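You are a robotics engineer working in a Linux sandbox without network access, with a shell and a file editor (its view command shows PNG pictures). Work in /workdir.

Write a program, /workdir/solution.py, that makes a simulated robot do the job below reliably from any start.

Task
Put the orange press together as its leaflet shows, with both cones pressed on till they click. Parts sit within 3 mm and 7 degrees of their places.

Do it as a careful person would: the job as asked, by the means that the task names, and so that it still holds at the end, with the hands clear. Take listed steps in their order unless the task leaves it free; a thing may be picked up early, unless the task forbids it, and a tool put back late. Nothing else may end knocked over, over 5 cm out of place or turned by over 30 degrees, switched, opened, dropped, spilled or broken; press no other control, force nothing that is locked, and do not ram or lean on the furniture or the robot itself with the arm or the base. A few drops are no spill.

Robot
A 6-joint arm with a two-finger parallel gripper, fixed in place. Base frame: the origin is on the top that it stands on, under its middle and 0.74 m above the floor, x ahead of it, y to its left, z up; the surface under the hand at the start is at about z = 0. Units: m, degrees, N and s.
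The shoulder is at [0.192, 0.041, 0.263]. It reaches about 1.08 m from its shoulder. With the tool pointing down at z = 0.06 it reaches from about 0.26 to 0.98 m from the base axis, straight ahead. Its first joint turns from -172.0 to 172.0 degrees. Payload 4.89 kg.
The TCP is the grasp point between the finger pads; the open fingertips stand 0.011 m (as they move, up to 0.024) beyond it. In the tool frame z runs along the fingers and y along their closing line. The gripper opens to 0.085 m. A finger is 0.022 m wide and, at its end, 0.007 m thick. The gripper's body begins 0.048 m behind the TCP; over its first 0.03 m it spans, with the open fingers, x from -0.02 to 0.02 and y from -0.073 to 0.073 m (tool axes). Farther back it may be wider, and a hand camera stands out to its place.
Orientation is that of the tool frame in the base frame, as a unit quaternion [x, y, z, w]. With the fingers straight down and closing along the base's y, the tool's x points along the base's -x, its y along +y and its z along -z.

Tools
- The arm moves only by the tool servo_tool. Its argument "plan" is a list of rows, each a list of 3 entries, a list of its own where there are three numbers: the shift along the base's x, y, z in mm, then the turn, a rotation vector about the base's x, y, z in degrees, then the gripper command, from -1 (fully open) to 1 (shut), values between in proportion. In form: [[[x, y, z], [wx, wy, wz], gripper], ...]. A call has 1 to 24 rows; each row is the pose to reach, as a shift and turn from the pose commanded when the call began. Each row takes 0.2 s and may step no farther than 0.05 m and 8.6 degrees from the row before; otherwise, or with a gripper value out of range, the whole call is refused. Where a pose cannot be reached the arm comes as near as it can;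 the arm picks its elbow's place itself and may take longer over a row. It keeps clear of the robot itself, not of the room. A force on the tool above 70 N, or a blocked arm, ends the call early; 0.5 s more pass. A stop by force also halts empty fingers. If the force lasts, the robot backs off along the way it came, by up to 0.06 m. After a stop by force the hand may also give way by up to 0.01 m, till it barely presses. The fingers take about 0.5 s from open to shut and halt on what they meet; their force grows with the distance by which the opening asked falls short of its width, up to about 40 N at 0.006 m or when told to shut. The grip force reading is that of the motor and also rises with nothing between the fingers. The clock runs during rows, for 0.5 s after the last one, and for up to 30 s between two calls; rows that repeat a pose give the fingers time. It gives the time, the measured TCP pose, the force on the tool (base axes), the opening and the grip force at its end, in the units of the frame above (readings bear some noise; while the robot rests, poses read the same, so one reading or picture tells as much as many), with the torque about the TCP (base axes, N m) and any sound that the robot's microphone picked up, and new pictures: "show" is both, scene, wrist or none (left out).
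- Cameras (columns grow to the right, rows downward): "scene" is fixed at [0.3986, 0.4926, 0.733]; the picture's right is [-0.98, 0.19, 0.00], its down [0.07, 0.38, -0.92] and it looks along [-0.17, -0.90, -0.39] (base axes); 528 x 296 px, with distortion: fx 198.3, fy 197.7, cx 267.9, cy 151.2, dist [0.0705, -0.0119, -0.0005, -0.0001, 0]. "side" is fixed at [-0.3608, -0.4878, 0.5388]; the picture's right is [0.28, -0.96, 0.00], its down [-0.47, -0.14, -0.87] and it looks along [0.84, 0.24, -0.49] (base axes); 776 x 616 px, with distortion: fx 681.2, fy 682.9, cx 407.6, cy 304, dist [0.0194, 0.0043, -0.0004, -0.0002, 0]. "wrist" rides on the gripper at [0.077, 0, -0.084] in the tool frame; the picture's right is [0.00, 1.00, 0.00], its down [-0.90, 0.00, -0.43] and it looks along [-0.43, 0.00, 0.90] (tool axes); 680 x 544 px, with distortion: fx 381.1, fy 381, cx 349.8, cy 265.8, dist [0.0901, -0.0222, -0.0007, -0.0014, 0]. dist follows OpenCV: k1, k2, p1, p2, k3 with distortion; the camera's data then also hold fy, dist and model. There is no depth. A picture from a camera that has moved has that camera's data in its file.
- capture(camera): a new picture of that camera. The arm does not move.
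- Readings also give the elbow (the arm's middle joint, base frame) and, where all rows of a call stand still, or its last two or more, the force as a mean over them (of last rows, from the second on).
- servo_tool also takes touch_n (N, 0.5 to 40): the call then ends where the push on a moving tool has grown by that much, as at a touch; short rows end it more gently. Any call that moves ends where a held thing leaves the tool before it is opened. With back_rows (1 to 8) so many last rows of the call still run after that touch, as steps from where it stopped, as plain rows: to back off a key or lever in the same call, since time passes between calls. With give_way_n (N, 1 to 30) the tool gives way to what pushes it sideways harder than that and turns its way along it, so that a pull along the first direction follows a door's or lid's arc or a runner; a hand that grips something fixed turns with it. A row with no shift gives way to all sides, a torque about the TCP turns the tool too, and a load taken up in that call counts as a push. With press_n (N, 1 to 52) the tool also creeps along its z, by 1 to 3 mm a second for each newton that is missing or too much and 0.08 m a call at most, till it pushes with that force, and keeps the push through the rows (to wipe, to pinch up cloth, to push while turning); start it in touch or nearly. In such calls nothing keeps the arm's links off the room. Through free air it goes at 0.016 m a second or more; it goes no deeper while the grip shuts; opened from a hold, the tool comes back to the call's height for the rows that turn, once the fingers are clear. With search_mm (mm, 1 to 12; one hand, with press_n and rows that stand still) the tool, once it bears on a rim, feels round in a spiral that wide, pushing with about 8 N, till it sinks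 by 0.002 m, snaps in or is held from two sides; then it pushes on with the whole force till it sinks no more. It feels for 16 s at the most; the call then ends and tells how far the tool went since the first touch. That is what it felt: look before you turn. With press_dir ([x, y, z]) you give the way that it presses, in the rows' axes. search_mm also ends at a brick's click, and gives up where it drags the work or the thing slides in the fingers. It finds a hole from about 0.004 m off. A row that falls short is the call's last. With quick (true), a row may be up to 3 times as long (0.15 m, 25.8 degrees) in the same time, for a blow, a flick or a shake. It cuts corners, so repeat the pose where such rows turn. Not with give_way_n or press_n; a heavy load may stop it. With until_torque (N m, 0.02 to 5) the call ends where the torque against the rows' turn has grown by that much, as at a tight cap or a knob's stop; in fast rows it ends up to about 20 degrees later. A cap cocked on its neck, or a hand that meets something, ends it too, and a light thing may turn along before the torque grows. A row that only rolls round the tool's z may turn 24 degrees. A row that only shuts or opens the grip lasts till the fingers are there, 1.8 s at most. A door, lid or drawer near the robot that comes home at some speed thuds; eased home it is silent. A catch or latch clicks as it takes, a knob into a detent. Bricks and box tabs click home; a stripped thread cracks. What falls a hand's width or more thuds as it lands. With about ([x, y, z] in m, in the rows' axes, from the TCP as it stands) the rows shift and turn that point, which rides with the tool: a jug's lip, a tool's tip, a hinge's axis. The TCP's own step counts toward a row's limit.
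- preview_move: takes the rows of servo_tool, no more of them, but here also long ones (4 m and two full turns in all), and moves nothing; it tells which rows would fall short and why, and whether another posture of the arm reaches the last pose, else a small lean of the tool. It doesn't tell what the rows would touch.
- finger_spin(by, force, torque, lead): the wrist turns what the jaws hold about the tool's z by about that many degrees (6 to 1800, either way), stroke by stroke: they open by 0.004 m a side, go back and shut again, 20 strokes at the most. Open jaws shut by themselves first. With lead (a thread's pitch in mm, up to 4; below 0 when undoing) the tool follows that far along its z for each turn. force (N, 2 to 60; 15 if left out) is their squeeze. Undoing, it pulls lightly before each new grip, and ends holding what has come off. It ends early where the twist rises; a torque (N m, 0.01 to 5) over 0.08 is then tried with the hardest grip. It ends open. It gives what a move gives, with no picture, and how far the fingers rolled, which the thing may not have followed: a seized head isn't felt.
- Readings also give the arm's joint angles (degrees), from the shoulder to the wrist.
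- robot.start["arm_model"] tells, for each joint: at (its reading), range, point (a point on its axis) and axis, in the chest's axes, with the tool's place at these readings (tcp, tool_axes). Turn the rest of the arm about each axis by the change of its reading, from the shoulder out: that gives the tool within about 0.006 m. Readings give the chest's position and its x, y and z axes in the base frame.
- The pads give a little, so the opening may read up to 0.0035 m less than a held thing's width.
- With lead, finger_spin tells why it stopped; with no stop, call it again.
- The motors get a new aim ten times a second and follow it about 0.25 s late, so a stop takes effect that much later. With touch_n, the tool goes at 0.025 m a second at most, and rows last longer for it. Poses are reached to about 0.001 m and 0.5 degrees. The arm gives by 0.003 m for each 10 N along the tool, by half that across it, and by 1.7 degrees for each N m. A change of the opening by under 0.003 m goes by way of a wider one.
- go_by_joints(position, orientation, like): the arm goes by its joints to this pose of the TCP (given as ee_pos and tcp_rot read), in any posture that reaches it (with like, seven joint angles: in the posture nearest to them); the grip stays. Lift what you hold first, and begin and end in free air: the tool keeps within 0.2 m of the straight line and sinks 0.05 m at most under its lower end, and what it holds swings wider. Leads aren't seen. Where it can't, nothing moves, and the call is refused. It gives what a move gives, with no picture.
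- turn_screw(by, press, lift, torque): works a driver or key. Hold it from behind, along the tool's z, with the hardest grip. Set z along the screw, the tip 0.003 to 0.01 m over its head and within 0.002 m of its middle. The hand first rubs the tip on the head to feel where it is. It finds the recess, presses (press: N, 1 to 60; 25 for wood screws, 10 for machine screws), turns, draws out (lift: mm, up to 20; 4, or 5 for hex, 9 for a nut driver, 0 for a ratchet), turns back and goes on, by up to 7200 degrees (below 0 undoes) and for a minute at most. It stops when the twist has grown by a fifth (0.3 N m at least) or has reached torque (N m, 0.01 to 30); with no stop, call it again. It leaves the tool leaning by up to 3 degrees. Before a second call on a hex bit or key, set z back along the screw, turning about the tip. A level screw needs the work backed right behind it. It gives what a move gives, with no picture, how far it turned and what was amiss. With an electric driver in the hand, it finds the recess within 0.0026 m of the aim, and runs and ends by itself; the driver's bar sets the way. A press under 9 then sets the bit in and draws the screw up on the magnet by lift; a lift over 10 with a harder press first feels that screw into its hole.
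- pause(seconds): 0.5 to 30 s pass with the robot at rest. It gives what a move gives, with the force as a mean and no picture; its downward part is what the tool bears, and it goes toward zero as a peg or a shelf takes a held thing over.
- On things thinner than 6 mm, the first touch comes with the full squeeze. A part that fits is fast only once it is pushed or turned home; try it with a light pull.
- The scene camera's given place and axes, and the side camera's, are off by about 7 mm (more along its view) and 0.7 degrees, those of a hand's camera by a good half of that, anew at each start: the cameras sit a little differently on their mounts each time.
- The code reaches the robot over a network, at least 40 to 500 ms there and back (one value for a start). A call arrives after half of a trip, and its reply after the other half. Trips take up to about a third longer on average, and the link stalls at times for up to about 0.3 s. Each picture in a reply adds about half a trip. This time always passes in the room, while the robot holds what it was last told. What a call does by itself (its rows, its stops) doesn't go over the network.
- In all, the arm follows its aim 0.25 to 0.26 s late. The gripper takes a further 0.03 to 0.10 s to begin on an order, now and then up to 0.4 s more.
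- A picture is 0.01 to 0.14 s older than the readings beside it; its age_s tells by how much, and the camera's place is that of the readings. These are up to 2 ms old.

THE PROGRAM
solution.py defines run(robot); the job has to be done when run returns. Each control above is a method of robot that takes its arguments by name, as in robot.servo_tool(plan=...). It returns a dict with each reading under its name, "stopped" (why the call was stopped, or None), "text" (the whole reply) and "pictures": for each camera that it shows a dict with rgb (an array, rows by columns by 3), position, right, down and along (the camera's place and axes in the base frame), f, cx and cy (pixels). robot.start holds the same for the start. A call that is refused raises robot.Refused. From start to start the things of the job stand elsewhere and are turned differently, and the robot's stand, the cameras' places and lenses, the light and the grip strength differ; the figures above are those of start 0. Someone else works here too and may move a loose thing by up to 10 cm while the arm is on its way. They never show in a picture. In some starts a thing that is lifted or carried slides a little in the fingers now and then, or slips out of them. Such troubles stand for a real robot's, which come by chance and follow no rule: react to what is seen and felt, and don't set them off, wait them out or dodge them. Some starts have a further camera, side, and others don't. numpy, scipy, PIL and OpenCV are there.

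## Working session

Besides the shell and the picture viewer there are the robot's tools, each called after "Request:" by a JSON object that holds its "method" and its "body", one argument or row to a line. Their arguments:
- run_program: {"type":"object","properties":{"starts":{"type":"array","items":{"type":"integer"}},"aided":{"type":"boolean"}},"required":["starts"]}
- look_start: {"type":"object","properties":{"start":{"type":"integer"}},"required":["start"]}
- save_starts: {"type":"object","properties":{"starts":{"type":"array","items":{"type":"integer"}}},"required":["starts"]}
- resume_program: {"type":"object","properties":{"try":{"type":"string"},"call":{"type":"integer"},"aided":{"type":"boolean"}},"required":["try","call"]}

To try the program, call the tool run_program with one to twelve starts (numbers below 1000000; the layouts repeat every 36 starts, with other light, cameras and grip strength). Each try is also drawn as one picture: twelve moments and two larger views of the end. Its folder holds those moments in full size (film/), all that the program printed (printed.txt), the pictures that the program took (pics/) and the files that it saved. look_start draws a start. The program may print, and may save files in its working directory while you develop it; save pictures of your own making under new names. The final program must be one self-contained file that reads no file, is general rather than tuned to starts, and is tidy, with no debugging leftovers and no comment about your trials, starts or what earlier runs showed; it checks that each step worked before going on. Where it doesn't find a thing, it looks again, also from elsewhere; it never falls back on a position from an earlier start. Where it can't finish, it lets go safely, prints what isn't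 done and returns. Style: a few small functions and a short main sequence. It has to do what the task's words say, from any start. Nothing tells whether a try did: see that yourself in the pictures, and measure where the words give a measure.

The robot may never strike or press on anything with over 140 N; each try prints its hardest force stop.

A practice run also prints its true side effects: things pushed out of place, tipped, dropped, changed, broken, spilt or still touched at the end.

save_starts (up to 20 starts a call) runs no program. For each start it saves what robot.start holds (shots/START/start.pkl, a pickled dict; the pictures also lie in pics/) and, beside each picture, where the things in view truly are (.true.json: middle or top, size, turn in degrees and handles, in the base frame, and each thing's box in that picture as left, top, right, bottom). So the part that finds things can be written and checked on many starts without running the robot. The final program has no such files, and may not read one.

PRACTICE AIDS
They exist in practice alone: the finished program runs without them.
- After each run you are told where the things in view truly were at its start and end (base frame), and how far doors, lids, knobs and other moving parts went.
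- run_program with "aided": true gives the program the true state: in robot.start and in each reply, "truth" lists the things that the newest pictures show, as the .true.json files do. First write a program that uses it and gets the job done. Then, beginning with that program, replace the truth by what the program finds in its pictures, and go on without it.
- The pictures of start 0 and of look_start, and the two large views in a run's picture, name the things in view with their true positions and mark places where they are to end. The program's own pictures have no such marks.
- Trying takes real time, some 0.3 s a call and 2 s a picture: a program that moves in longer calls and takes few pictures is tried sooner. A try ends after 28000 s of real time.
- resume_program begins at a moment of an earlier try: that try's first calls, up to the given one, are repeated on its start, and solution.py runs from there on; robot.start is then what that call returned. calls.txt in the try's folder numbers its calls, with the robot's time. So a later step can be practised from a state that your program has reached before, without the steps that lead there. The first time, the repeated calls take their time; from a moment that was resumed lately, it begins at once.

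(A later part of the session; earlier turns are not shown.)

```bash
cd /workdir && cat src/h_grasp.py src/i_job.py
```

```text
# ---------------------------------------------------------------- grasps

@dataclass
class Grip:
    part: Part
    height: float       # of the fingertips on the part
    width: float
    opening: float
    offset: float = 0   # from the part's axis, along the closing line
    square: bool = False
    rescue: bool = False    # serves only to fetch a fallen part out into the open


GRIPS = [Grip(JUG, 47, 26.5, 50), Grip(SPINDLE, 69.5, 11, 36, square=True), Grip(DISC, 5.5, 36, 60),
         Grip(BASKET, 28.5, 3.8, 22, offset=71.8), Grip(SWEEPER, 17.5, 28, 50), Grip(SMALL, 4, 41.5, 62),
         Grip(LARGE, 2.5, 57.7, 78), Grip(COVER, 72, 25, 50),
         Grip(SPINDLE, 40, 16.6, 30, rescue=True), Grip(SPINDLE, 12, 16.6, 30, rescue=True),
         Grip(SMALL, -10, 57.7, 78, rescue=True), Grip(LARGE, -4, 57.7, 78, rescue=True)]
NEVER = 1000            # the cost of what cannot be done


def seat(part, motor):
    return motor @ pose(UP * part.seat)


def awkwardness(tools):
    """A cost that is low where the camera is on the robot's side of the hand and the arm is well within its reach."""
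    span = posture(tools)[1]
    yaw = wrap(bearing(tools[..., :3, 1]) - 90 - azimuth(tools[..., :3, 3]))
    strain = 0.3 * np.clip(235 - span, 0, None) + 0.2 * np.clip(span - 790, 0, None)
    return (yaw / 30) ** 2 + strain + NEVER * ~reachable(tools)


def tightness(room):
    return 2 * np.clip(18 - room, 0, None) + NEVER * (room < 2)


def placings(grip, held, motor, posts):
    """Tool poses that seat the part, held at this pose in the tool frame, and their costs."""
    tools = seat(grip.part, motor) @ spin(np.arange(0, 360, grip.part.period or 30)) @ inv(held)[..., None, :, :]
    balls = hand_balls(grip.width)
    room = clearance(tools, balls[balls[:, 3] > 20], posts)
    return tools, np.clip(135 - tilt(tools), 0, None) + awkwardness(tools) + tightness(room) + NEVER * grip.rescue


def standings(grip, held, spots, posts):
    """Tool poses that stand the held part on one of the spots, or at a pinch lay it there, and their costs."""
    spot, heading, lean = map(np.array, zip(*product(spots, range(0, 360, 15), range(-90, 91, 5))))
    tools = pointing(heading, lean, spot + UP * (grip.height + 27)) @ pose(-UP * fingertip(grip.width))
    askew = np.degrees(np.arccos(np.clip(held[..., :3, 2] @ tools[:, 2, :3].T, -1, 1)))
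    outward = held[..., :3, 2] @ (spin(-azimuth(spot)) @ tools)[:, 0, :3].T
    unhandy = np.clip(outward * (norm((spot - SHOULDER)[:, :2]) - 600) / 12, 0, 15)     # a tip that is hard to get at
    cost = 0.3 * np.abs(lean) + awkwardness(tools) + tightness(clearance(tools, hand_balls(grip.opening), posts))
    upright, lying = np.clip(askew - grip.part.rights, 0, None), 25 + np.abs(askew - grip.part.topple) + unhandy
    return tools, cost + 6 * np.minimum(upright, lying)


def grasps(grip, frame, end_cost, posts, tried):
    """Tool poses that take the part so that it can be put down again, and their costs; tried ones cost more."""
    most = 180 if grip.rescue else 105 if lies(frame) else 60
    leans = range(-most, most + 1, 5)
    choices = product(range(0, 360, 15), leans, (0.6 * grip.rescue, 1), {-grip.offset, grip.offset})
    yaw, lean, deep, side = np.array(list(choices)).T
    slant = np.sin(np.radians(lean))
    rise = 11 * np.abs(slant) + 0.35 * np.clip(np.abs(lean) - 90, 0, 45)
    tips = np.c_[deep * np.clip(12 * slant, -6, 6), side, grip.height + rise]
    local = spin(yaw) @ pointing(0, lean, tips) @ pose(-UP * fingertip(grip.width))
    tools = frame @ local
    cost = 0.6 * (180 - tilt(tools)) + 5 * (1 - deep) + 0.5 * grip.square * np.abs(wrap(yaw, 90))
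    cost += 15 * grip.rescue + awkwardness(tools) + NEVER * ~reachable(hover(grip, tools))
    cost += sum(20 * (norm(rotvec(tools @ inv(tool))) < 25) for tool in tried)
    around = [(x, y, r, min(top, frame[2, 3]) if norm(frame[:2, 3] - (x, y)) < r else top) for x, y, r, top in posts]
    cost += tightness(clearance(np.array([tools, hover(grip, tools)]), hand_balls(grip.opening), around).min(0))
    corners = np.array([(x, y * (grip.width / 2 + 7), fingertip(grip.width)) for x in (-11, 11) for y in (-1, 1)])
    floor = apply(frame, grip.part.shape.edges[:, 0])[:, 2].min()
    cost += 30 * np.clip(floor + 1 - apply(tools, corners)[..., 2].min(-1), 0, None)
    k = np.argmin(cost); print('   grasp', grip.height, yaw[k], lean[k], deep[k], 'cost', cost[k].round(1))  # DEV
    if (cost < NEVER).any():
        cost[cost < NEVER] += end_cost(grip, inv(local[cost < NEVER]))
    return tools[cost < NEVER], cost[cost < NEVER]


def hover(grip, tools):
    """The tool drawn back until its fingertips are clear of the part."""
    return tools @ pose(-UP * (grip.part.height - grip.height + 20))


def load_balls(part, held):
    """Balls that stand for the held part, in the tool frame."""
    ring = spin(np.arange(0, 360, 30))[:, :3, 0] * (part.radius - 8)
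    points = [ring + 8 * UP, ring + UP * min(part.height - 8, 64), [(0, 0, 8), (97 * (part is JUG), 0, 27)]]
    return np.c_[apply(held, np.vstack(points)), np.full(26, 8)]


def squeezed(grip, held):
    """Where the closing fingers leave a part that stood at this pose in the tool frame."""
    contact = apply(held, UP[None] * (grip.height + 5))[0]
    if grip.offset:
        return shifted(held, (0, np.sign(contact[1]) * grip.offset - contact[1], 0))
    level = np.degrees(np.cross(held[:3, 2], unit(held[:3, 2] * (1, 0, 1))))
    held = nudged(held, pose(contact), np.r_[0, -contact[1], 0, level])
    return held @ spin(grip.square * wrap(bearing(held[1, :2]), 90))


def in_hand(part, view, held):
    """The part's pose in the tool frame, as gripped or else as it has slid since, and how well that fits."""
    frame, pivot = view.tool @ held, view.tool @ pose(UP * 18)
    firm, loose = (1, 0.5, 1, 1.5, 2, 2), np.array([5, 1, 5, 8 if part is BASKET else 2, 8, 4])
    fits = [refine(part.shape, [view], frame, pivot, firm),
            refine(part.shape, [view], frame, pivot, loose, start=search(part.shape, [view], frame, pivot, loose))]
    scores = [agreement(part.shape, [view], fit) for fit in fits]
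    for f, q in zip(fits, scores): d = inv(pivot) @ f @ inv(frame) @ pivot; print('   in hand', d[:3, 3].round(1), rotvec(d).round(1), round(q, 2))  # DEV
    best = int(scores[1] > scores[0] + 0.05)
    return inv(view.tool) @ fits[best], scores[best]


# ---------------------------------------------------------------- the work area

class Bench:
    """Keeps track of where things are, by looking."""

    def __init__(self, arm):
        self.arm, self.lens = arm, np.zeros(7)
        self.at = {}            # the poses of the motor and of the loose parts
        self.done = []          # the parts that are in place
        self.holder = []        # the spindle's holder, as a post
        self.stood = {}         # where things stood at first: the area that is known to be open
        self.met = {}           # where things were last measured

    def posts(self, but=None):
        frames = {**self.at, **{part: seat(part, self.at[MOTOR]) for part in self.done}}
        return self.holder + [p for part, frame in frames.items() if part is not but for p in post(part, frame)]

    def room(self, but=None):
        """The posts, and a fence around where things have been seen: walls may stand beyond it."""
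        return self.posts(but) + (fence([*self.stood.values(), *self.met.values()]) if self.stood else [])

    def free_spots(self, part, near):
        """The nearest places on the table, at and between those where things stood, that have room for the part."""
        places = np.array([(a + b) / 2 for a, b in combinations_with_replacement(self.stood.values(), 2)]) * (1, 1, 0)
        cramped = np.clip(70 - gaps(places[:, None], 0, self.posts(but=part)), 0, None)
        return places[np.argsort(norm(places - near) + 20 * cramped)[:6]]

    def press(self):
        """The motor with what is on it so far, as one part."""
        top = [part for part in [MOTOR] + self.done if part in (MOTOR, JUG, DISC, BASKET)][-1]
        shape = reduce(add, [part.shape.moved(pose(UP * part.seat)) for part in [MOTOR] + self.done])
        return replace(MOTOR, shape=shape, patch=top.patch[:3] + (top.patch[3] + top.seat,))

    def way_to(self, goal, load=()):
        balls = np.array([*hand_balls(max(self.arm.width, self.arm.opening)), *load])
        return safest_route(self.arm.tool, goal, balls, self.posts(), 25 if len(load) else 40)

    def plan(self, tools, over=np.copy, load=()):
        """The first of the tool poses that the arm can reach, and the way to the pose over it."""
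        for tool in tools:
            path = self.way_to(over(tool), load)
            if self.arm.can_follow([*path, tool]):
                return tool, path
        raise Failed('the hand cannot get there')

    def view(self):
        picture = self.arm.picture()
        screens = [p for part in self.done for p in post(part, seat(part, self.at[MOTOR]))]
        return View(picture, self.arm.tool, self.arm.width, self.lens, screens)

    def look(self, target, heading, incline=35, distance=200):
        self.arm.opening, tools = OPEN, viewpoints(target, heading, self.room(), incline, distance)
        try:
            self.arm.move(self.plan(tools)[1])
        except Failed:
            print('look failed')  # DEV
            self.stand_back()
            self.arm.move(self.plan(tools[1:])[1])
        return self.view()

    def scan(self, turn=0):
        """Views of the whole work area, from two rings of places high over it."""
        angles = np.arange(-85, 66, 30) + turn
        angles = angles if azimuth(self.arm.tool[:3, 3]) < -10 else angles[::-1]
        self.arm.opening, views = OPEN, []
        for radius, height, lean, ring in ((424, 290, -20, angles), (500, 320, 22, angles[::-1])):
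            for angle in ring:
                self.arm.follow(self.way_to(overhead(angle, radius, height, lean)))
                views.append(self.view())
        return views

    def survey(self):
        """Finds the motor, corrects the camera on it, and finds the other parts."""
        views = self.scan()
        for rough in islice(guesses(MOTOR, views, SHOULDER, 1100), 1):
            self.at[MOTOR] = rough
        self.measure_press()
        for part in (BASKET, DISC, SMALL, COVER, SWEEPER, SPINDLE, JUG, LARGE):
            for frame in islice(spots(part, views, guesses(part, views, self.at[MOTOR][:3, 3], 700, self.posts())), 1):
                self.at[part] = frame
        self.stood = {part: frame[:3, 3] for part, frame in self.at.items()}

    def sightings(self, part):
        """Yields where the part is thought to be and, as long as that disappoints, where else it is seen:
        around and below that place, then all over the work area."""
        model, blockers, solid, taken = self.press(), [], [], []
        if part is not MOTOR:
            model, blockers = part, [(model.shape, self.at[MOTOR])]
            solid, taken = [(*self.at[MOTOR][:2, 3], MOTOR.radius, 45)], self.posts(but=part)
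        if part in self.at:
            last = self.at[part][:3, 3]
            yield self.at[part]
            views = []
            for headings in ((-40, 40), (125, -125)):
                views += [self.look(last * (1, 1, 0) + 40 * UP, heading, 25, 330) for heading in headings]
                rough_poses = guesses(model, views, last, 220, solid, stances(model, last[2]))
                yield from spots(model, views, rough_poses, blockers, 1.4)
        for turn, within, least in ((15, 150, LIKELY), (-12, 350, 0.9 * SURE)):
            views = self.scan(turn)
            if part in self.stood:
                rough_poses = guesses(model, views, [*self.stood.values()], within, taken, stances(model, 0))
                yield from spots(model, views, rough_poses, blockers, least=least)
            else:
                yield from spots(model, views, guesses(model, views, SHOULDER, 1100, taken), blockers)
        raise Stuck(f'the {part.name} was not found')

    def measure_press(self):
        """Measures the press from four sides, which also corrects the camera."""
        press, lens = self.press(), self.lens.copy()
        for rough in self.sightings(MOTOR):
            self.at[MOTOR] = rough
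            target = apply(rough, UP[None] * (press.patch[3] - 10))[0]
            views = [self.look(target, *how) for how in ((-80, 25), (-30, 50, 280), (0, 15), (80, 25))]
            for frame in islice(spots(press, views[-1:], chain([rough], guesses(press, views[-1:], target, 140))), 1):
                frame = calibrate(press, views, frame)
                print('lens', self.lens.round(2), frame[:3, 3].round(1), bearing(frame[:3, 0]).round(1), np.round([agreement(press.shape, [view], frame) for view in views], 2))  # DEV
                if min(agreement(press.shape, [view], frame) for view in views) > LIKELY:
                    self.at[MOTOR] = frame
                    return
            self.lens[:] = lens

    def measure(self, part):
        """Returns two close views that agree on where the part is."""
        blockers = [(self.press().shape, self.at[MOTOR])]
        for rough in self.sightings(part):
            self.at[part] = rough
            views = [self.look(middle(part, rough)[:3, 3], heading) for heading in (-40, 40)]
            placed = norm((rough - seat(part, self.at[MOTOR]))[:3, 3]) < 10
            frame, fit = locate(part, views, rough, (0.5 if placed else 1) * play(part, rough), blockers)
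            seen = min(agreement(part.shape, [view], frame, blockers) for view in views)
            print('  measured', frame[:3, 3].round(1), round(tilt(frame), 1), bearing(frame[:3, 0]).round(1), np.round([fit, seen], 2))  # DEV
            if seen > SURE or (seen > 0.8 * LIKELY and fit > LIKELY):
                self.at[part], self.met[part] = frame, frame[:3, 3]
                return views

    def stand_back(self):
        """Takes the open hand up and away from the work."""
        self.arm.opening = OPEN
        with suppress(Failed):
            self.arm.move(self.way_to(overhead(azimuth(self.arm.tool[:3, 3]), 380, 340)))

    def shows_press(self, view, blockers):
        """Whether the view shows the press where it was."""
        press, motor = self.press().shape, self.at[MOTOR]
        frame = search(press, [view], motor, pose(motor[:3, 3]), np.array([6, 6, 0, 0, 0, 4]), blockers)
        here, there = (agreement(press, [view], f, blockers) for f in (motor, frame))
        print('  press seen', round(here, 2), round(there, 2), (frame - motor)[:2, 3].round(1))  # DEV
        return max(here, there) > 0.16 and (there < 1.5 * here or norm((frame - motor)[:3, 3]) < 4)

    def seated(self, part):
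        """Whether the part, as last measured, is in its place; a cone may still stand a little proud."""
        miss = inv(seat(part, self.at[MOTOR])) @ self.at[part]
        turn = wrap(bearing(miss[:3, 0]), part.period or 1)
        if norm(miss[:2, 3]) < 40: print('  check', miss[:3, 3].round(1), round(tilt(miss), 1), turn.round(1))  # DEV
        return norm(miss[:3, 3]) < (7 if part in CONES else 3) and max(tilt(miss), abs(turn)) < 7


# ---------------------------------------------------------------- fitting one part

class Fitting:
    def __init__(self, bench, part):
        self.bench, self.arm, self.part = bench, bench.arm, part
        self.grips = [grip for grip in GRIPS if grip.part is part]
        self.grip = self.grips[0]
        self.held = None        # the part's pose in the tool frame while the hand has it
        self.origin = None      # where it was taken from
        self.tried = []         # the grasps so far
        self.press_moved = self.press_measured = False

    def ways_to_seat(self, grip, held):
        return placings(grip, held, self.bench.at[MOTOR], self.bench.posts(but=self.part))

    def ways_to_stand(self, grip, held):
        places = self.bench.free_spots(self.part, self.origin[:3, 3])
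        return standings(grip, held, places, self.bench.room(but=self.part))

    def end_cost(self, grip, held):
        """The least cost of seating the part or, if it lay, of setting it down."""
        ends = [self.ways_to_seat] + [self.ways_to_stand] * int(lies(self.origin))
        return np.min([end(grip, held)[1].min(-1) for end in ends], axis=0)

    def choose_grasps(self):
        """Settles on the grip that suits the part's pose best; returns tool poses for it."""
        options = [(grip, *grasps(grip, self.origin, self.end_cost, self.bench.room(but=self.part), self.tried))
                   for grip in self.grips if lies(self.origin) or not grip.rescue]
        self.grip, tools, costs = min(options, key=lambda option: option[2].min(initial=NEVER))
        return ranked(tools, costs)

    def approach(self, views):
        """Brings the open hand over the part and checks on it from there; returns the grasp and the part's pose."""
        arm, bench, part, frame = self.arm, self.bench, self.part, self.origin
        tools = self.choose_grasps()
        arm.opening = self.grip.opening
        tool, path = bench.plan(tools, partial(hover, self.grip))
        self.tried.append(tool)
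        arm.move(path)
        close, blockers = bench.view(), [(bench.press().shape, bench.at[MOTOR])]
        print('  hover', round(agreement(part.shape, [close], frame, blockers), 2))  # DEV
        if agreement(part.shape, [close], frame, blockers) < 0.18:
            raise Failed(f'the {part.name} has moved')
        better = refine(part.shape, views + [close], frame, middle(part, frame), play(part, frame) / 3, blockers)
        print('  refit', (better - frame)[:3, 3].round(1), round(tilt(better), 1))  # DEV
        return better @ inv(frame) @ tool, better

    def pick(self, views):
        """Takes the measured part and lifts it."""
        arm, bench, part = self.arm, self.bench, self.part
        self.origin = bench.at[part]
        tool, frame = self.approach(views)
        arm.settle(hover(self.grip, tool))
        arm.feel(tool, 2.5, 6)
        print('  at grasp', (inv(tool) @ arm.tool)[:3, 3].round(1), arm.reply['stopped'])  # DEV
        if norm((arm.tool - tool)[:3, 3]) > 4:
            raise Failed(f'something is in the way of the fingers at the {part.name}')
        arm.heard = ''
        arm.grip(0)
        print('  width', arm.width)  # DEV
        if abs(arm.width - self.grip.width) > 2.5:
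            raise Failed(f'the {part.name} was not gripped well')
        self.held, self.origin = squeezed(self.grip, inv(arm.tool) @ frame), frame
        del bench.at[part]
        if part is SPINDLE and not bench.holder:
            bench.holder = [(*frame[:2, 3], 13, frame[2, 3] + 24)]
        arm.move(arm.straight(shifted(arm.tool, UP * (45 if part is SPINDLE else 25)), 6))

    def seating(self, steady):
        """The tool pose that seats the held part (if steady, with little turning), and the lift that frees it."""
        tools, costs = self.ways_to_seat(self.grip, self.held)
        tool = tools[np.argmin(costs + steady * norm(rotvec(tools @ inv(self.arm.tool))))]
        return tool, max(part.seat + part.height for part in [MOTOR] + self.bench.done) - self.part.seat

    def carry(self, goal):
        self.arm.move(self.bench.way_to(goal, load_balls(self.part, self.held)))

    def sight(self):
        """Checks, over the press, how the part lies in the fingers and that the press is still there."""
        view = self.bench.view()
        held, fit = in_hand(self.part, view, self.held)
        if fit < 0.8 * LIKELY:
            raise Failed(f'the {self.part.name} has shifted in the fingers')
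        self.held, blockers = held, [(self.part.shape, view.tool @ held)]
        self.press_moved = not (self.press_measured or self.bench.shows_press(view, blockers))
        if self.press_moved:
            raise Failed('the press has moved')

    def lower(self, tool):
        """Lowers the part until it rests; returns whether that is in its seat."""
        arm = self.arm
        touched = arm.feel(shifted(tool, -5 * UP), 1.2, 6)
        print('  lowered', (arm.tool - tool)[:3, 3].round(1), touched, arm.heard, arm.width)  # DEV
        if touched and (arm.tool - tool)[2, 3] > 5 and 'snap' not in arm.heard:
            arm.wriggle()
            print('  wriggled', (arm.tool - tool)[:3, 3].round(1), arm.reply['stopped'], arm.heard, arm.width)  # DEV
            touched = arm.feel(shifted(arm.tool, UP * ((tool - arm.tool)[2, 3] - 5)), 1.2, 4)
            print('  lowered', (arm.tool - tool)[:3, 3].round(1), touched, arm.heard, arm.width)  # DEV
        if self.part in CONES and 'snap' not in arm.heard and (arm.tool - tool)[2, 3] < 7:
            touched = arm.feel(shifted(arm.tool, -10 * UP), 0.7, 14)
            print('  pressed', (arm.tool - tool)[:3, 3].round(1), touched, arm.heard, arm.width)  # DEV
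        return 'snap' in arm.heard or (touched and (arm.tool - tool)[2, 3] < 5)

    def place(self):
        """Carries the held part over the press, lowers it home and lets go."""
        arm, (tool, clear) = self.arm, self.seating(False)
        self.carry(shifted(tool, UP * (clear + 28)))
        for _ in range(3):
            self.sight()
            tool, clear = self.seating(True)
            arm.settle(shifted(tool, UP * (clear + 10)))
            if self.lower(tool):
                return self.release()
            arm.move(arm.straight(shifted(arm.tool, UP * (clear + 28 + (tool - arm.tool)[2, 3])), 6))
        raise Failed(f'the {self.part.name} did not go in')

    def set_down(self):
        """Puts the held part on a free spot, on its foot if the hand can lean far enough."""
        arm, bench, part = self.arm, self.bench, self.part
        tools = ranked(*self.ways_to_stand(self.grip, self.held))
        tool, path = bench.plan(tools, partial(shifted, by=35 * UP), load_balls(part, self.held))
        print('  stand at', tool[:3, 3].round(), 'lean', round(180 - tilt(tool)), 'askew', round(tilt(tool @ self.held)))  # DEV
        arm.move(path)
        arm.feel(shifted(tool, UP * (10 - tool[2, 3])), 1.5, 3)
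        print('  stood', (self.arm.tool @ self.held)[:3, 3].round(1), self.arm.reply['stopped'], self.arm.reply['wrist_force'])  # DEV
        self.release()
        if not lies(bench.at[part]):
            bench.at[part] = shifted(STANDING, bench.at[part][:3, 3] * (1, 1, 0))

    def put_down(self):
        if self.end_cost(self.grip, self.held) < self.ways_to_seat(self.grip, self.held)[1].min():
            self.set_down()
        else:
            self.place()

    def release(self):
        """Opens the fingers and draws back."""
        arm = self.arm
        if self.held is not None:
            self.bench.at[self.part], self.held = arm.tool @ self.held, None
        arm.grip(max(self.grip.opening, arm.opening))
        arm.follow(arm.straight(shifted(hover(self.grip, arm.tool), 10 * UP), 10))

    def let_go(self):
        """Frees the hand; a part that is still in it goes back to where it was taken from."""
        with suppress(Failed):
            if self.held is not None and self.arm.width > EMPTY:
                tool = self.origin @ inv(self.held)
                self.carry(shifted(tool, 45 * UP))
                self.arm.feel(shifted(tool, -15 * UP), 2, 5)
        self.release()

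    def click(self):
        """Presses on the cone's tip with the fingers together."""
        arm, tip = self.arm, apply(seat(self.part, self.bench.at[MOTOR]), UP[None] * self.part.height)[0]
        tool = pointing(azimuth(tip), 0, tip + UP * fingertip(0))
        arm.opening = 1
        arm.move(self.bench.way_to(shifted(tool, 30 * UP)))
        arm.settle(shifted(tool, 10 * UP))
        arm.feel(shifted(tool, -9 * UP), 1.1, 22)
        print('  clicked', (arm.tool - tool)[:3, 3].round(1), arm.heard)  # DEV
        arm.follow(arm.straight(shifted(tool, 40 * UP)))

    def complete(self):
        """Works on the part until a look shows it in its place, and a cone has clicked."""
        bench, part = self.bench, self.part
        self.arm.heard, pressed = '', False
        for _ in range(12):
            try:
                if self.press_moved:
                    bench.measure_press()
                    self.press_moved, self.press_measured = False, True
                views = bench.measure(part)
                if not bench.seated(part):
                    self.pick(views)
                    self.put_down()
                elif part in CONES and 'snap' not in self.arm.heard and not pressed:
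                    self.click()
                    pressed = True
                else:
                    del bench.at[part]
                    return bench.done.append(part)
            except Failed as trouble:
                print(f'Trying again: {trouble}.')
                self.let_go()
        raise Stuck(f'the {part.name} could not be put on')


def run(robot):
    bench = Bench(Arm(robot))
    try:
        bench.survey()
        for part in PARTS:
            print('==', part.name, bench.arm.reply['time'])  # DEV
            robot.tag = part.name  # DEV
            Fitting(bench, part).complete()
        print('The press is put together.')
    except (Failed, Stuck) as trouble:
        print(f'Stopped: {trouble}. Not in place:', ', '.join(part.name for part in PARTS if part not in bench.done))
    bench.stand_back()
```

```bash
cd /workdir && cat chaos.py devrun.py tl.py t14.py t15.py mk.py sm.py crop.py build.sh final.sh; ls runs | tail -20
```

```text
"""Practice only: injects faults into press.Fitting."""
import numpy as np, press
from press import *
def install(faults, seed):
    rng=np.random.default_rng(seed); F=press.Fitting; place,seating=F.place,F.seating
    def drop(s):
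        s.arm.grip(s.grip.width+14); s.arm.move(s.arm.straight(shifted(hover(s.grip,s.arm.tool),UP*15),10)) if s.low else None; s.arm.grip(0) if not s.low else None
        if s.low: s.arm.grip(0)
    def myplace(s):
        todo=faults.get(s.part.name,[]); f=todo.pop(0) if todo else None; arm=s.arm; s.err=np.zeros(3); s.low=False
        if f: print('FAULT',f)
        if f=='topple':
            s.low=True; b=s.bench; o=b.stood[s.part]; m=b.at[MOTOR][:3,3]
            for k in range(3000):
                at=(o+(m-o)*rng.uniform(0,0.8))*(1,1,0)+np.r_[rng.uniform(-90,90,2),(rng.uniform(125,150) if s.part is SPINDLE else rng.uniform(60,110))]
                g=pointing(rng.uniform(0,360),rng.choice([-1,1])*(25 if s.part is SPINDLE else rng.uniform(68,85)),at)
                c=clearance(np.array([g,shifted(hover(s.grip,g),UP*15)]),np.vstack([hand_balls(70),load_balls(s.part,s.held)]),b.room()).min()
                if c>15 and reachable(g) and reachable(hover(s.grip,g)) and gaps(at[None]*(1,1,0),40,b.posts())>0 and arm.can_follow(b.way_to(g,load_balls(s.part,s.held))): break
            else: print('no topple pose'); return place(s)
            print('topple at',at.round()); s.carry(g); drop(s)
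        if f=='late':
            tool,clear=s.seating(False); a=rng.uniform(0,6.3); r=rng.uniform(8,45); print('off',round(r))
            s.carry(shifted(tool,UP*(clear+28)+r*np.array([np.cos(a),np.sin(a),0]))); drop(s)
        if f=='high':
            tool,clear=s.seating(False); s.carry(shifted(tool,UP*(clear+28))); arm.settle(shifted(tool,UP*(clear+10))); arm.feel(shifted(tool,UP*12),2,2); drop(s)
        if f=='press':
            a=rng.uniform(0,6.3); r=rng.uniform(20,70); print('off',round(r)); m=s.bench.at[MOTOR]
            s.bench.at[MOTOR]=shifted(m@spin(rng.uniform(-20,20)),r*np.array([np.cos(a),np.sin(a),0]))
        if f in ('slip','near'):
            tool,clear=s.seating(False); path=s.bench.way_to(shifted(tool,UP*(clear+28)),load_balls(s.part,s.held)); i=int(rng.integers(len(path)//4,len(path)+1))
            if f=='near': i=int(np.argmax(norm((path@s.held-s.bench.at[MOTOR])[:,:2,3])<rng.uniform(35,150)))
            if i>6: arm.move(path[:i-6])
            rows=arm.rows([*path,path[-1],path[-1]][max(0,i-6):i+2])
            for r in rows[-2:]: r[2]=1-2*min(85,s.grip.width+16)/85
            arm.reply=arm.robot.servo_tool(plan=rows); print('dropped at',(arm.tool@s.held)[:3,3].round(),'from press',norm((arm.tool@s.held-s.bench.at[MOTOR])[:2,3]).round()); arm.opening=0; arm.reply['width']=0
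            raise Failed('the fingers are empty')
        if f=='noclick':
            tool,clear=s.seating(False); s.carry(shifted(tool,UP*(clear+28))); s.sight(); tool,clear=s.seating(True); arm.settle(shifted(tool,UP*(clear+10)))
            arm.feel(shifted(tool,UP*rng.uniform(4,7)),1,1.5); print('let go',(arm.tool-tool)[:3,3].round(1),arm.heard); return s.release()
        if isinstance(f,(int,float)):
            a=rng.uniform(0,6.3); s.err=f*np.array([np.cos(a),np.sin(a),0])
        return place(s)
    def myseating(s,steady):
        t,c=seating(s,steady); return shifted(t,getattr(s,'err',0*UP)),c
    F.place,F.seating=myplace,myseating
import sys; sys.path.insert(0,'/workdir')
import os; os.environ['OMP_NUM_THREADS']=os.environ['OPENBLAS_NUM_THREADS']='1'
import dev, press, chaos, numpy as np, traceback, time, json, re
def run(robot):
    so=sys.stdout; sys.stdout=open('out.txt','w',buffering=1); np.set_printoptions(suppress=True,linewidth=200); t=time.time()
    s=re.findall(r'start(\d+)',os.getcwd())[-1]; faults=json.load(open('/workdir/faults.json')).get(s)
    if faults: chaos.install(faults,int(s))
    try: press.run(dev.Log(robot))
    except Exception: traceback.print_exc(file=sys.stdout); print(traceback.format_exc().splitlines()[-1],file=so)
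    print('real',round(time.time()-t),'cpu',round(time.process_time()))
import dev,numpy as np,press,re
from press import *
np.set_printoptions(suppress=True,precision=2,linewidth=200)
def tool(r): return pose(1000*np.array(r['ee_pos']),Rotation.from_quat(r['tcp_rot']).as_rotvec(degrees=True))
def load(d):
    L=[l for l in open(d+'/out.txt') if l.startswith('lens')][0]; lens=np.array([float(x) for x in re.findall(r'-?\d+\.?\d*',L)[:7]])
    S={s['n']:s for s in dev.shots(d+'/log')}
    return S,lambda n,sc=():View(S[n]['pictures']['wrist'],tool(S[n]),1000*S[n]['width'],lens,sc)
from tl import *
from t11 import bench
S,V=load('runs/035_start174'); b=bench(30,LARGE); b.at[MOTOR]=pose((537.5,-330,0))@spin(-173); del b.at[LARGE]
sc=[p for part in b.done for p in post(part, seat(part, b.at[MOTOR]))]; bl=[(b.press().shape,b.at[MOTOR])]
views=[V(n,sc) for n in (257,261)]
print('near'); list(spots(LARGE,views,guesses(LARGE,views,np.array([601,-332,237.]),220,[(537,-330,71,45)],stances(LARGE,237)),bl,1.4))
views=[V(n,sc) for n in range(263,286,2)]
print('scan'); list(spots(LARGE,views,guesses(LARGE,views,[*b.stood.values()],150,b.posts(),stances(LARGE,0)),bl))
exec(open('t14.py').read().split("print('near')")[0])
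T=pose((592.97,-415.67,38.87))@spin(bearing(np.array([.64,.51])))@pose(turn=(0,125,0))
for v in views: print(v.camera()[:3,3].round(),agreement(LARGE.shape,[v],T,bl),v.tinted(LARGE,T))
st=stances(LARGE,0)[-1]; print(st[:3,3],apply(T,UP[None]*22))
x,y=np.meshgrid(np.arange(580,636,5.),np.arange(-430,-384,5.)); P=np.dstack([x,y,0*x])
for v in views:
    s,w=sweep(LARGE,st,v,P.reshape(-1,3)); print((100*s*(w>0)).reshape(x.shape).round().astype(int))
ims=[]
for v in views:
    im=np.clip(v.image*110,0,255).astype(np.uint8)[:,:,::-1].copy(); c=v.project(middle(LARGE,T)[None,:3,3])[0].astype(int); big=cv2.resize(im,None,fx=3,fy=3)
    for p in v.project(v.edges(LARGE.shape,T,bl)[0],T): cv2.circle(big,tuple((3*p+1).astype(int)),1,(0,0,255),-1)
    sl=np.s_[3*c[1]-180:3*c[1]+180,3*c[0]-180:3*c[0]+180]; ims+=[big[sl],cv2.cvtColor(cv2.resize((norm(v.field(0))*255).astype(np.uint8),None,fx=3,fy=3),cv2.COLOR_GRAY2BGR)[sl]]
cv2.imwrite('a.png',np.hstack(ims))
import sys,json,random
N=['jug','spindle','pulp disc','basket','sweeper','small cone','large cone','cover']
F={}
for s in sys.argv[2:]:
    random.seed(int(s)); P=[float(x) for x in sys.argv[1].split(',')]; F[s]={n:['slip'] for n,p in zip(N,P) if random.random()<p}
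json.dump(F,open('faults.json','w')); print({k:[n[:3] for n in v] for k,v in F.items()})
"""Compact summary of dev runs: troubles, worst check, forces."""
import sys,re,numpy as np
for d in sys.argv[1:]:
    part='survey'; ev=[]; worst=0; wt=0; spots={}; t=''; low=[]
    for l in open(d+'/out.txt'):
        l=re.sub(r'np.float64','',l.strip()); nums=lambda s:[float(x) for x in re.findall(r'-?\d+\.?\d*(?:e-?\d+)?',s)]
        if l.startswith('=='): part=l[3:8]
        elif l.startswith('Trying'): ev.append(part+':'+('SLIP' if 'left the tool' in l else l[14:60]))
        elif l.startswith(('wriggled','clicked','FAULT','look failed')): ev.append(part+':'+l.split()[0])
        elif l.startswith('check'):
            v=nums(l); worst=max(worst,np.linalg.norm(v[:3])); wt=max(wt,v[3],abs(v[4]))
        elif l.startswith('in hand'):
            v=nums(l)
            if np.abs(v[:3]).max()>2.5 or np.abs(v[3:6]).max()>4: ev.append(f'{part}:slid{np.abs(v[:3]).max():.0f}/{np.abs(v[3:6]).max():.0f}q{v[6]}')
        elif l.startswith('measured'):
            v=nums(l)
            if min(v[-2:])<0.36: low.append(f'{part}{min(v[-2:])}')
        elif l.startswith(('Stopped','Trace')): ev.append(l[:90])
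        elif l.startswith('real'): t=l
    print(d[5:],t,'worst %.1f/%.1f'%(worst,wt),ev,'lowq',low)
"""crop.py run x y z [half]: the logged view that shows this point best, after the last drop."""
from tl import *
import sys,sheet
def crop(d,p,half=130,after=0):
    S,V=load(d); best=None; last=S[max(S)]['tag']
    for n in S:
        if S[n]['tag']!=last or n<after: continue
        v=V(n); px=v.project(np.array([p]))[0]; dist=norm(v.camera()[:3,3]-p); r=half*381/dist
        sc=dist+3*norm(px-(340,250))+(0 if n>max(S)-70 else 500)
        if best is None or sc<best[0]: best=(sc,n,px,r)
    _,n,px,r=best; im=S[n]['pictures']['wrist']['rgb'][:,:,::-1].copy()
    im=cv2.resize(cv2.getRectSubPix(im,(int(2*r),int(2*r)),tuple(map(float,px))),(380,380)); cv2.putText(im,d[-3:]+':'+str(n),(8,28),0,0.9,(0,0,255),2); return im
if __name__=='__main__':
    a=sys.argv[1:]; sheet.sheet([crop('runs/'+a[i],np.array([float(x) for x in a[i+1].split(',')])) for i in range(0,len(a),2)],5,300,'a.png')
#!/bin/bash
cd /workdir && cat src/*.py > press.py
#!/bin/bash
cd /workdir && ./build.sh && grep -v '# DEV$' press.py > final.py && python3 -m pyflakes final.py 2>/dev/null; python3 -c "import final"
033_start153
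033_start159
033_start161
033_start164
033_start165
033_start169
034_start0
035_start165
035_start166
035_start168
035_start170
035_start172
035_start174
036_start0
037_start180
037_start181
037_start182
037_start183
037_start184
037_start185
```

```bash
cd /workdir && cat slips.py; OMP_NUM_THREADS=1 timeout 500 python3 slips.py 2>&1 | tail -60; cat t11.py | head -30
```

```text
import sys,glob,dev,numpy as np
np.set_printoptions(suppress=True,precision=0,linewidth=200)
for d in sys.argv[1:]:
    try: C=dev.calls(d+'/log')
    except Exception: continue
    C=[c for c in C if c[1]=='servo_tool']; g=None
    for i,(n,name,k,r,tag) in enumerate(C):
        shut=k['plan'][-1][2]==1
        if shut and C[i-1][2]['plan'][-1][2]!=1: g=r
        if shut and g is not r and 'left the tool' in str(r.get('stopped')):
            print(d[5:],tag[:5],'dt',round(r['time']-g['time'],1),'dz',round(1000*(r['ee_pos'][2]-g['ee_pos'][2])),'dxy',round(1000*np.linalg.norm(np.subtract(r['ee_pos'],g['ee_pos'])[:2])),'call',i-[c[3] is g for c in C].index(True))
"""Offline: which lying cones can be recovered, in how many regrasps (planner only)."""
import sys,io,contextlib,dev
from press import *
import press
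N={'motor':MOTOR,'jug':JUG,'spindle':SPINDLE,'disc':DISC,'basket':BASKET,'sweeper':SWEEPER,'small':SMALL,'large':LARGE,'cover':COVER}
class A: tool=pointing(0,0,(500,-200,300)); width=opening=85
def bench(s,part):
    b=Bench(A())
    for n,t in dev.truth(s).items():
        p=1000*np.array([x for k,x in t.items() if isinstance(x,list) and len(x)==3][0]); b.at[N[n]]=pose((p[0],p[1],0 if n=='motor' else 8))@spin(180)
    b.stood={p:f[:3,3] for p,f in b.at.items()}; b.holder=[(*b.at[SPINDLE][:2,3],13,32)]
    for p in PARTS[:PARTS.index(part)]: b.at.pop(p,None); b.done.append(p)
    return b
def attempt(b,part,frame):
    f=Fitting(b,part); log=[]
    for k in range(5):
        f.origin=b.at[part]=frame; b.met[part]=frame[:3,3]
        with contextlib.redirect_stdout(io.StringIO()): tools=f.choose_grasps()
        if not len(tools): return False,log+['none']
        f.tried.append(tools[0]); held=inv(tools[0])@frame; del b.at[part]
        if not f.end_cost(f.grip,held)<f.ways_to_seat(f.grip,held)[1].min(): return True,log+[f'seat{180-tilt(tools[0]):.0f}/{180-tilt(held):.0f}']
        t=ranked(*f.ways_to_stand(f.grip,held))[0]; frame=t@held; log.append(f"{'R' if f.grip.rescue else 'g'}{180-tilt(tools[0]):.0f}/{180-tilt(held):.0f}>{180-tilt(t):.0f}:{tilt(frame):.0f}")
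        mid=middle(part,frame)[:3,3]*(1,1,0)
        frame=pose(mid)@(STANDING if tilt(frame)<part.rights+6 else spin(bearing(frame[:3,2]))@stances(part,0)[-1])
    return False,log
if __name__=='__main__':
    rng=np.random.default_rng(int(sys.argv[1])); ok=0; n=int(sys.argv[2]); steps=[]
    for k in range(n):
        s=int(rng.integers(36)); part=[SMALL,LARGE][k%2]
        try: b=bench(s,part); o=b.stood[part]
```

```bash
cd /workdir && OMP_NUM_THREADS=1 timeout 550 python3 slips.py runs/0[12]*_start* runs/03[0-5]_start* 2>&1 | awk '{print $1,$2,$4,$6,$8,$10}' | column -c 200
```

```text
bash: column: command not found
```

```bash
cd /workdir && OMP_NUM_THREADS=1 timeout 550 python3 slips.py runs/0[12]*_start* runs/03[0-5]_start* 2>&1 | awk '{printf "%s %s dt%s dz%s dxy%s c%s | ", $1,$2,$4,$6,$8,$10}'; ls -d runs/0[12]*_start* runs/03[0-5]_start* | wc -l
```

```text
016_start1 jug dt5.8 dz119 dxy130 c2 | 016_start1 baske dt5.0 dz172 dxy2 c2 | 016_start15 baske dt5.5 dz181 dxy1 c2 | 016_start15 baske dt4.0 dz25 dxy1 c2 | 016_start15 small dt4.3 dz46 dxy1 c2 | 016_start17 baske dt3.2 dz25 dxy1 c2 | 020_start65 jug dt13.0 dz92 dxy246 c5 | 021_start36 small dt6.8 dz193 dxy272 c2 | 021_start40 jug dt4.3 dz114 dxy43 c2 | 023_start37 jug dt4.1 dz119 dxy32 c2 | 023_start38 spind dt6.8 dz262 dxy116 c2 | 024_start37 jug dt4.1 dz118 dxy25 c2 | 024_start37 small dt7.9 dz192 dxy290 c2 | 024_start37 large dt8.1 dz75 dxy137 c2 | 024_start39 large dt6.1 dz224 dxy138 c2 | 025_start72 small dt8.1 dz199 dxy289 c2 | 033_start159 small dt7.8 dz280 dxy39 c2 | 033_start159 large dt6.6 dz22 dxy162 c2 | 035_start165 large dt4.1 dz167 dxy22 c2 | 035_start174 large dt8.3 dz234 dxy347 c3 | 100
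```

```bash
cd /workdir && cat ed.py && cat > /tmp/e1.py <<'EOF'
import sys; sys.path.insert(0,'/workdir')
from ed import sub
f='g_find.py'
EOF
cat dev.py | head -50; for s in 180 181 182 183 184; do echo == $s; grep -n "dropped at\|==" runs/037_start$s/out.txt | tail -2; ls runs/037_start$s/log | tail -1; done
```

```text
def sub(f,a,b):
    f='/workdir/src/'+f; s=open(f).read(); assert s.count(a)==1,(f,a,s.count(a)); open(f,'w').write(s.replace(a,b))
"""Development helpers: logging wrapper and loaders."""
import os, pickle, json, glob, time
import numpy as np, cv2
NAMES={'press motor':'motor','juice jug':'jug','drive spindle':'spindle','pulp disc':'disc','strainer basket':'basket','pulp sweeper':'sweeper','small cone':'small','large cone':'large','dust cover':'cover'}
def truth(start):
    T={}
    for f in glob.glob(f'/workdir/shots/{start%36}/pics/*.true.json'):
        for t in json.load(open(f))['things']:
            if t['name'] in NAMES: T[NAMES[t['name']]]=t
    return T
def which(robot):
    p=np.array(robot.start['ee_pos']); j=robot.start['pictures']['scene']['position']
    return p,j
class Log:
    def __init__(s,robot,dir='log'):
        s.r=robot; s.start=robot.start; s.Refused=robot.Refused; s.dir=dir; os.makedirs(dir,exist_ok=True); s.n=0; s.tag=''
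        s.f=open(dir+'/calls.pkl','wb'); s.keep('start',{},robot.start)
    def keep(s,name,k,rep):
        r={a:b for a,b in rep.items() if a!='pictures'}; r['pictures']={}
        p=(rep.get('pictures') or {}).get('wrist')
        if p is not None:
            cv2.imwrite(f'{s.dir}/v{s.n:03d}.png',p['rgb'][:,:,::-1]); r['pictures']['wrist']={a:b for a,b in p.items() if a!='rgb'}
        pickle.dump((s.n,name,k,r,s.tag),s.f); s.f.flush(); s.n+=1
    def __getattr__(s,name):
        f=getattr(s.r,name)
        def g(**k):
            rep=f(**k); s.keep(name,k,rep); return rep
        return g
def calls(dir):
    out=[]
    with open(dir+'/calls.pkl','rb') as f:
        while True:
            try: out.append(pickle.load(f))
            except EOFError: break
    return out
def shots(dir):
    out=[]
    for n,name,k,r,tag in calls(dir):
        if 'wrist' in r['pictures']:
            r['pictures']['wrist']['rgb']=cv2.imread(f'{dir}/v{n:03d}.png')[:,:,::-1].copy(); r['n']=n; r['tag']=tag; out.append(r)
    return out
== 180
88:== basket 446.4
96:dropped at [ 476. -381.  200.] from press 71.0
v337.png
== 181
13:== jug 68.6
21:dropped at [ 554. -336.  123.] from press 19.0
v122.png
== 182
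13:== jug 65.6
21:dropped at [ 534. -341.  124.] from press 1.0
v121.png
== 183
15:== jug 58.5
23:dropped at [ 535. -231.  108.] from press 2.0
v124.png
== 184
124:== large cone 574.7
132:dropped at [ 639. -241.  233.] from press 115.0
v415.png
```

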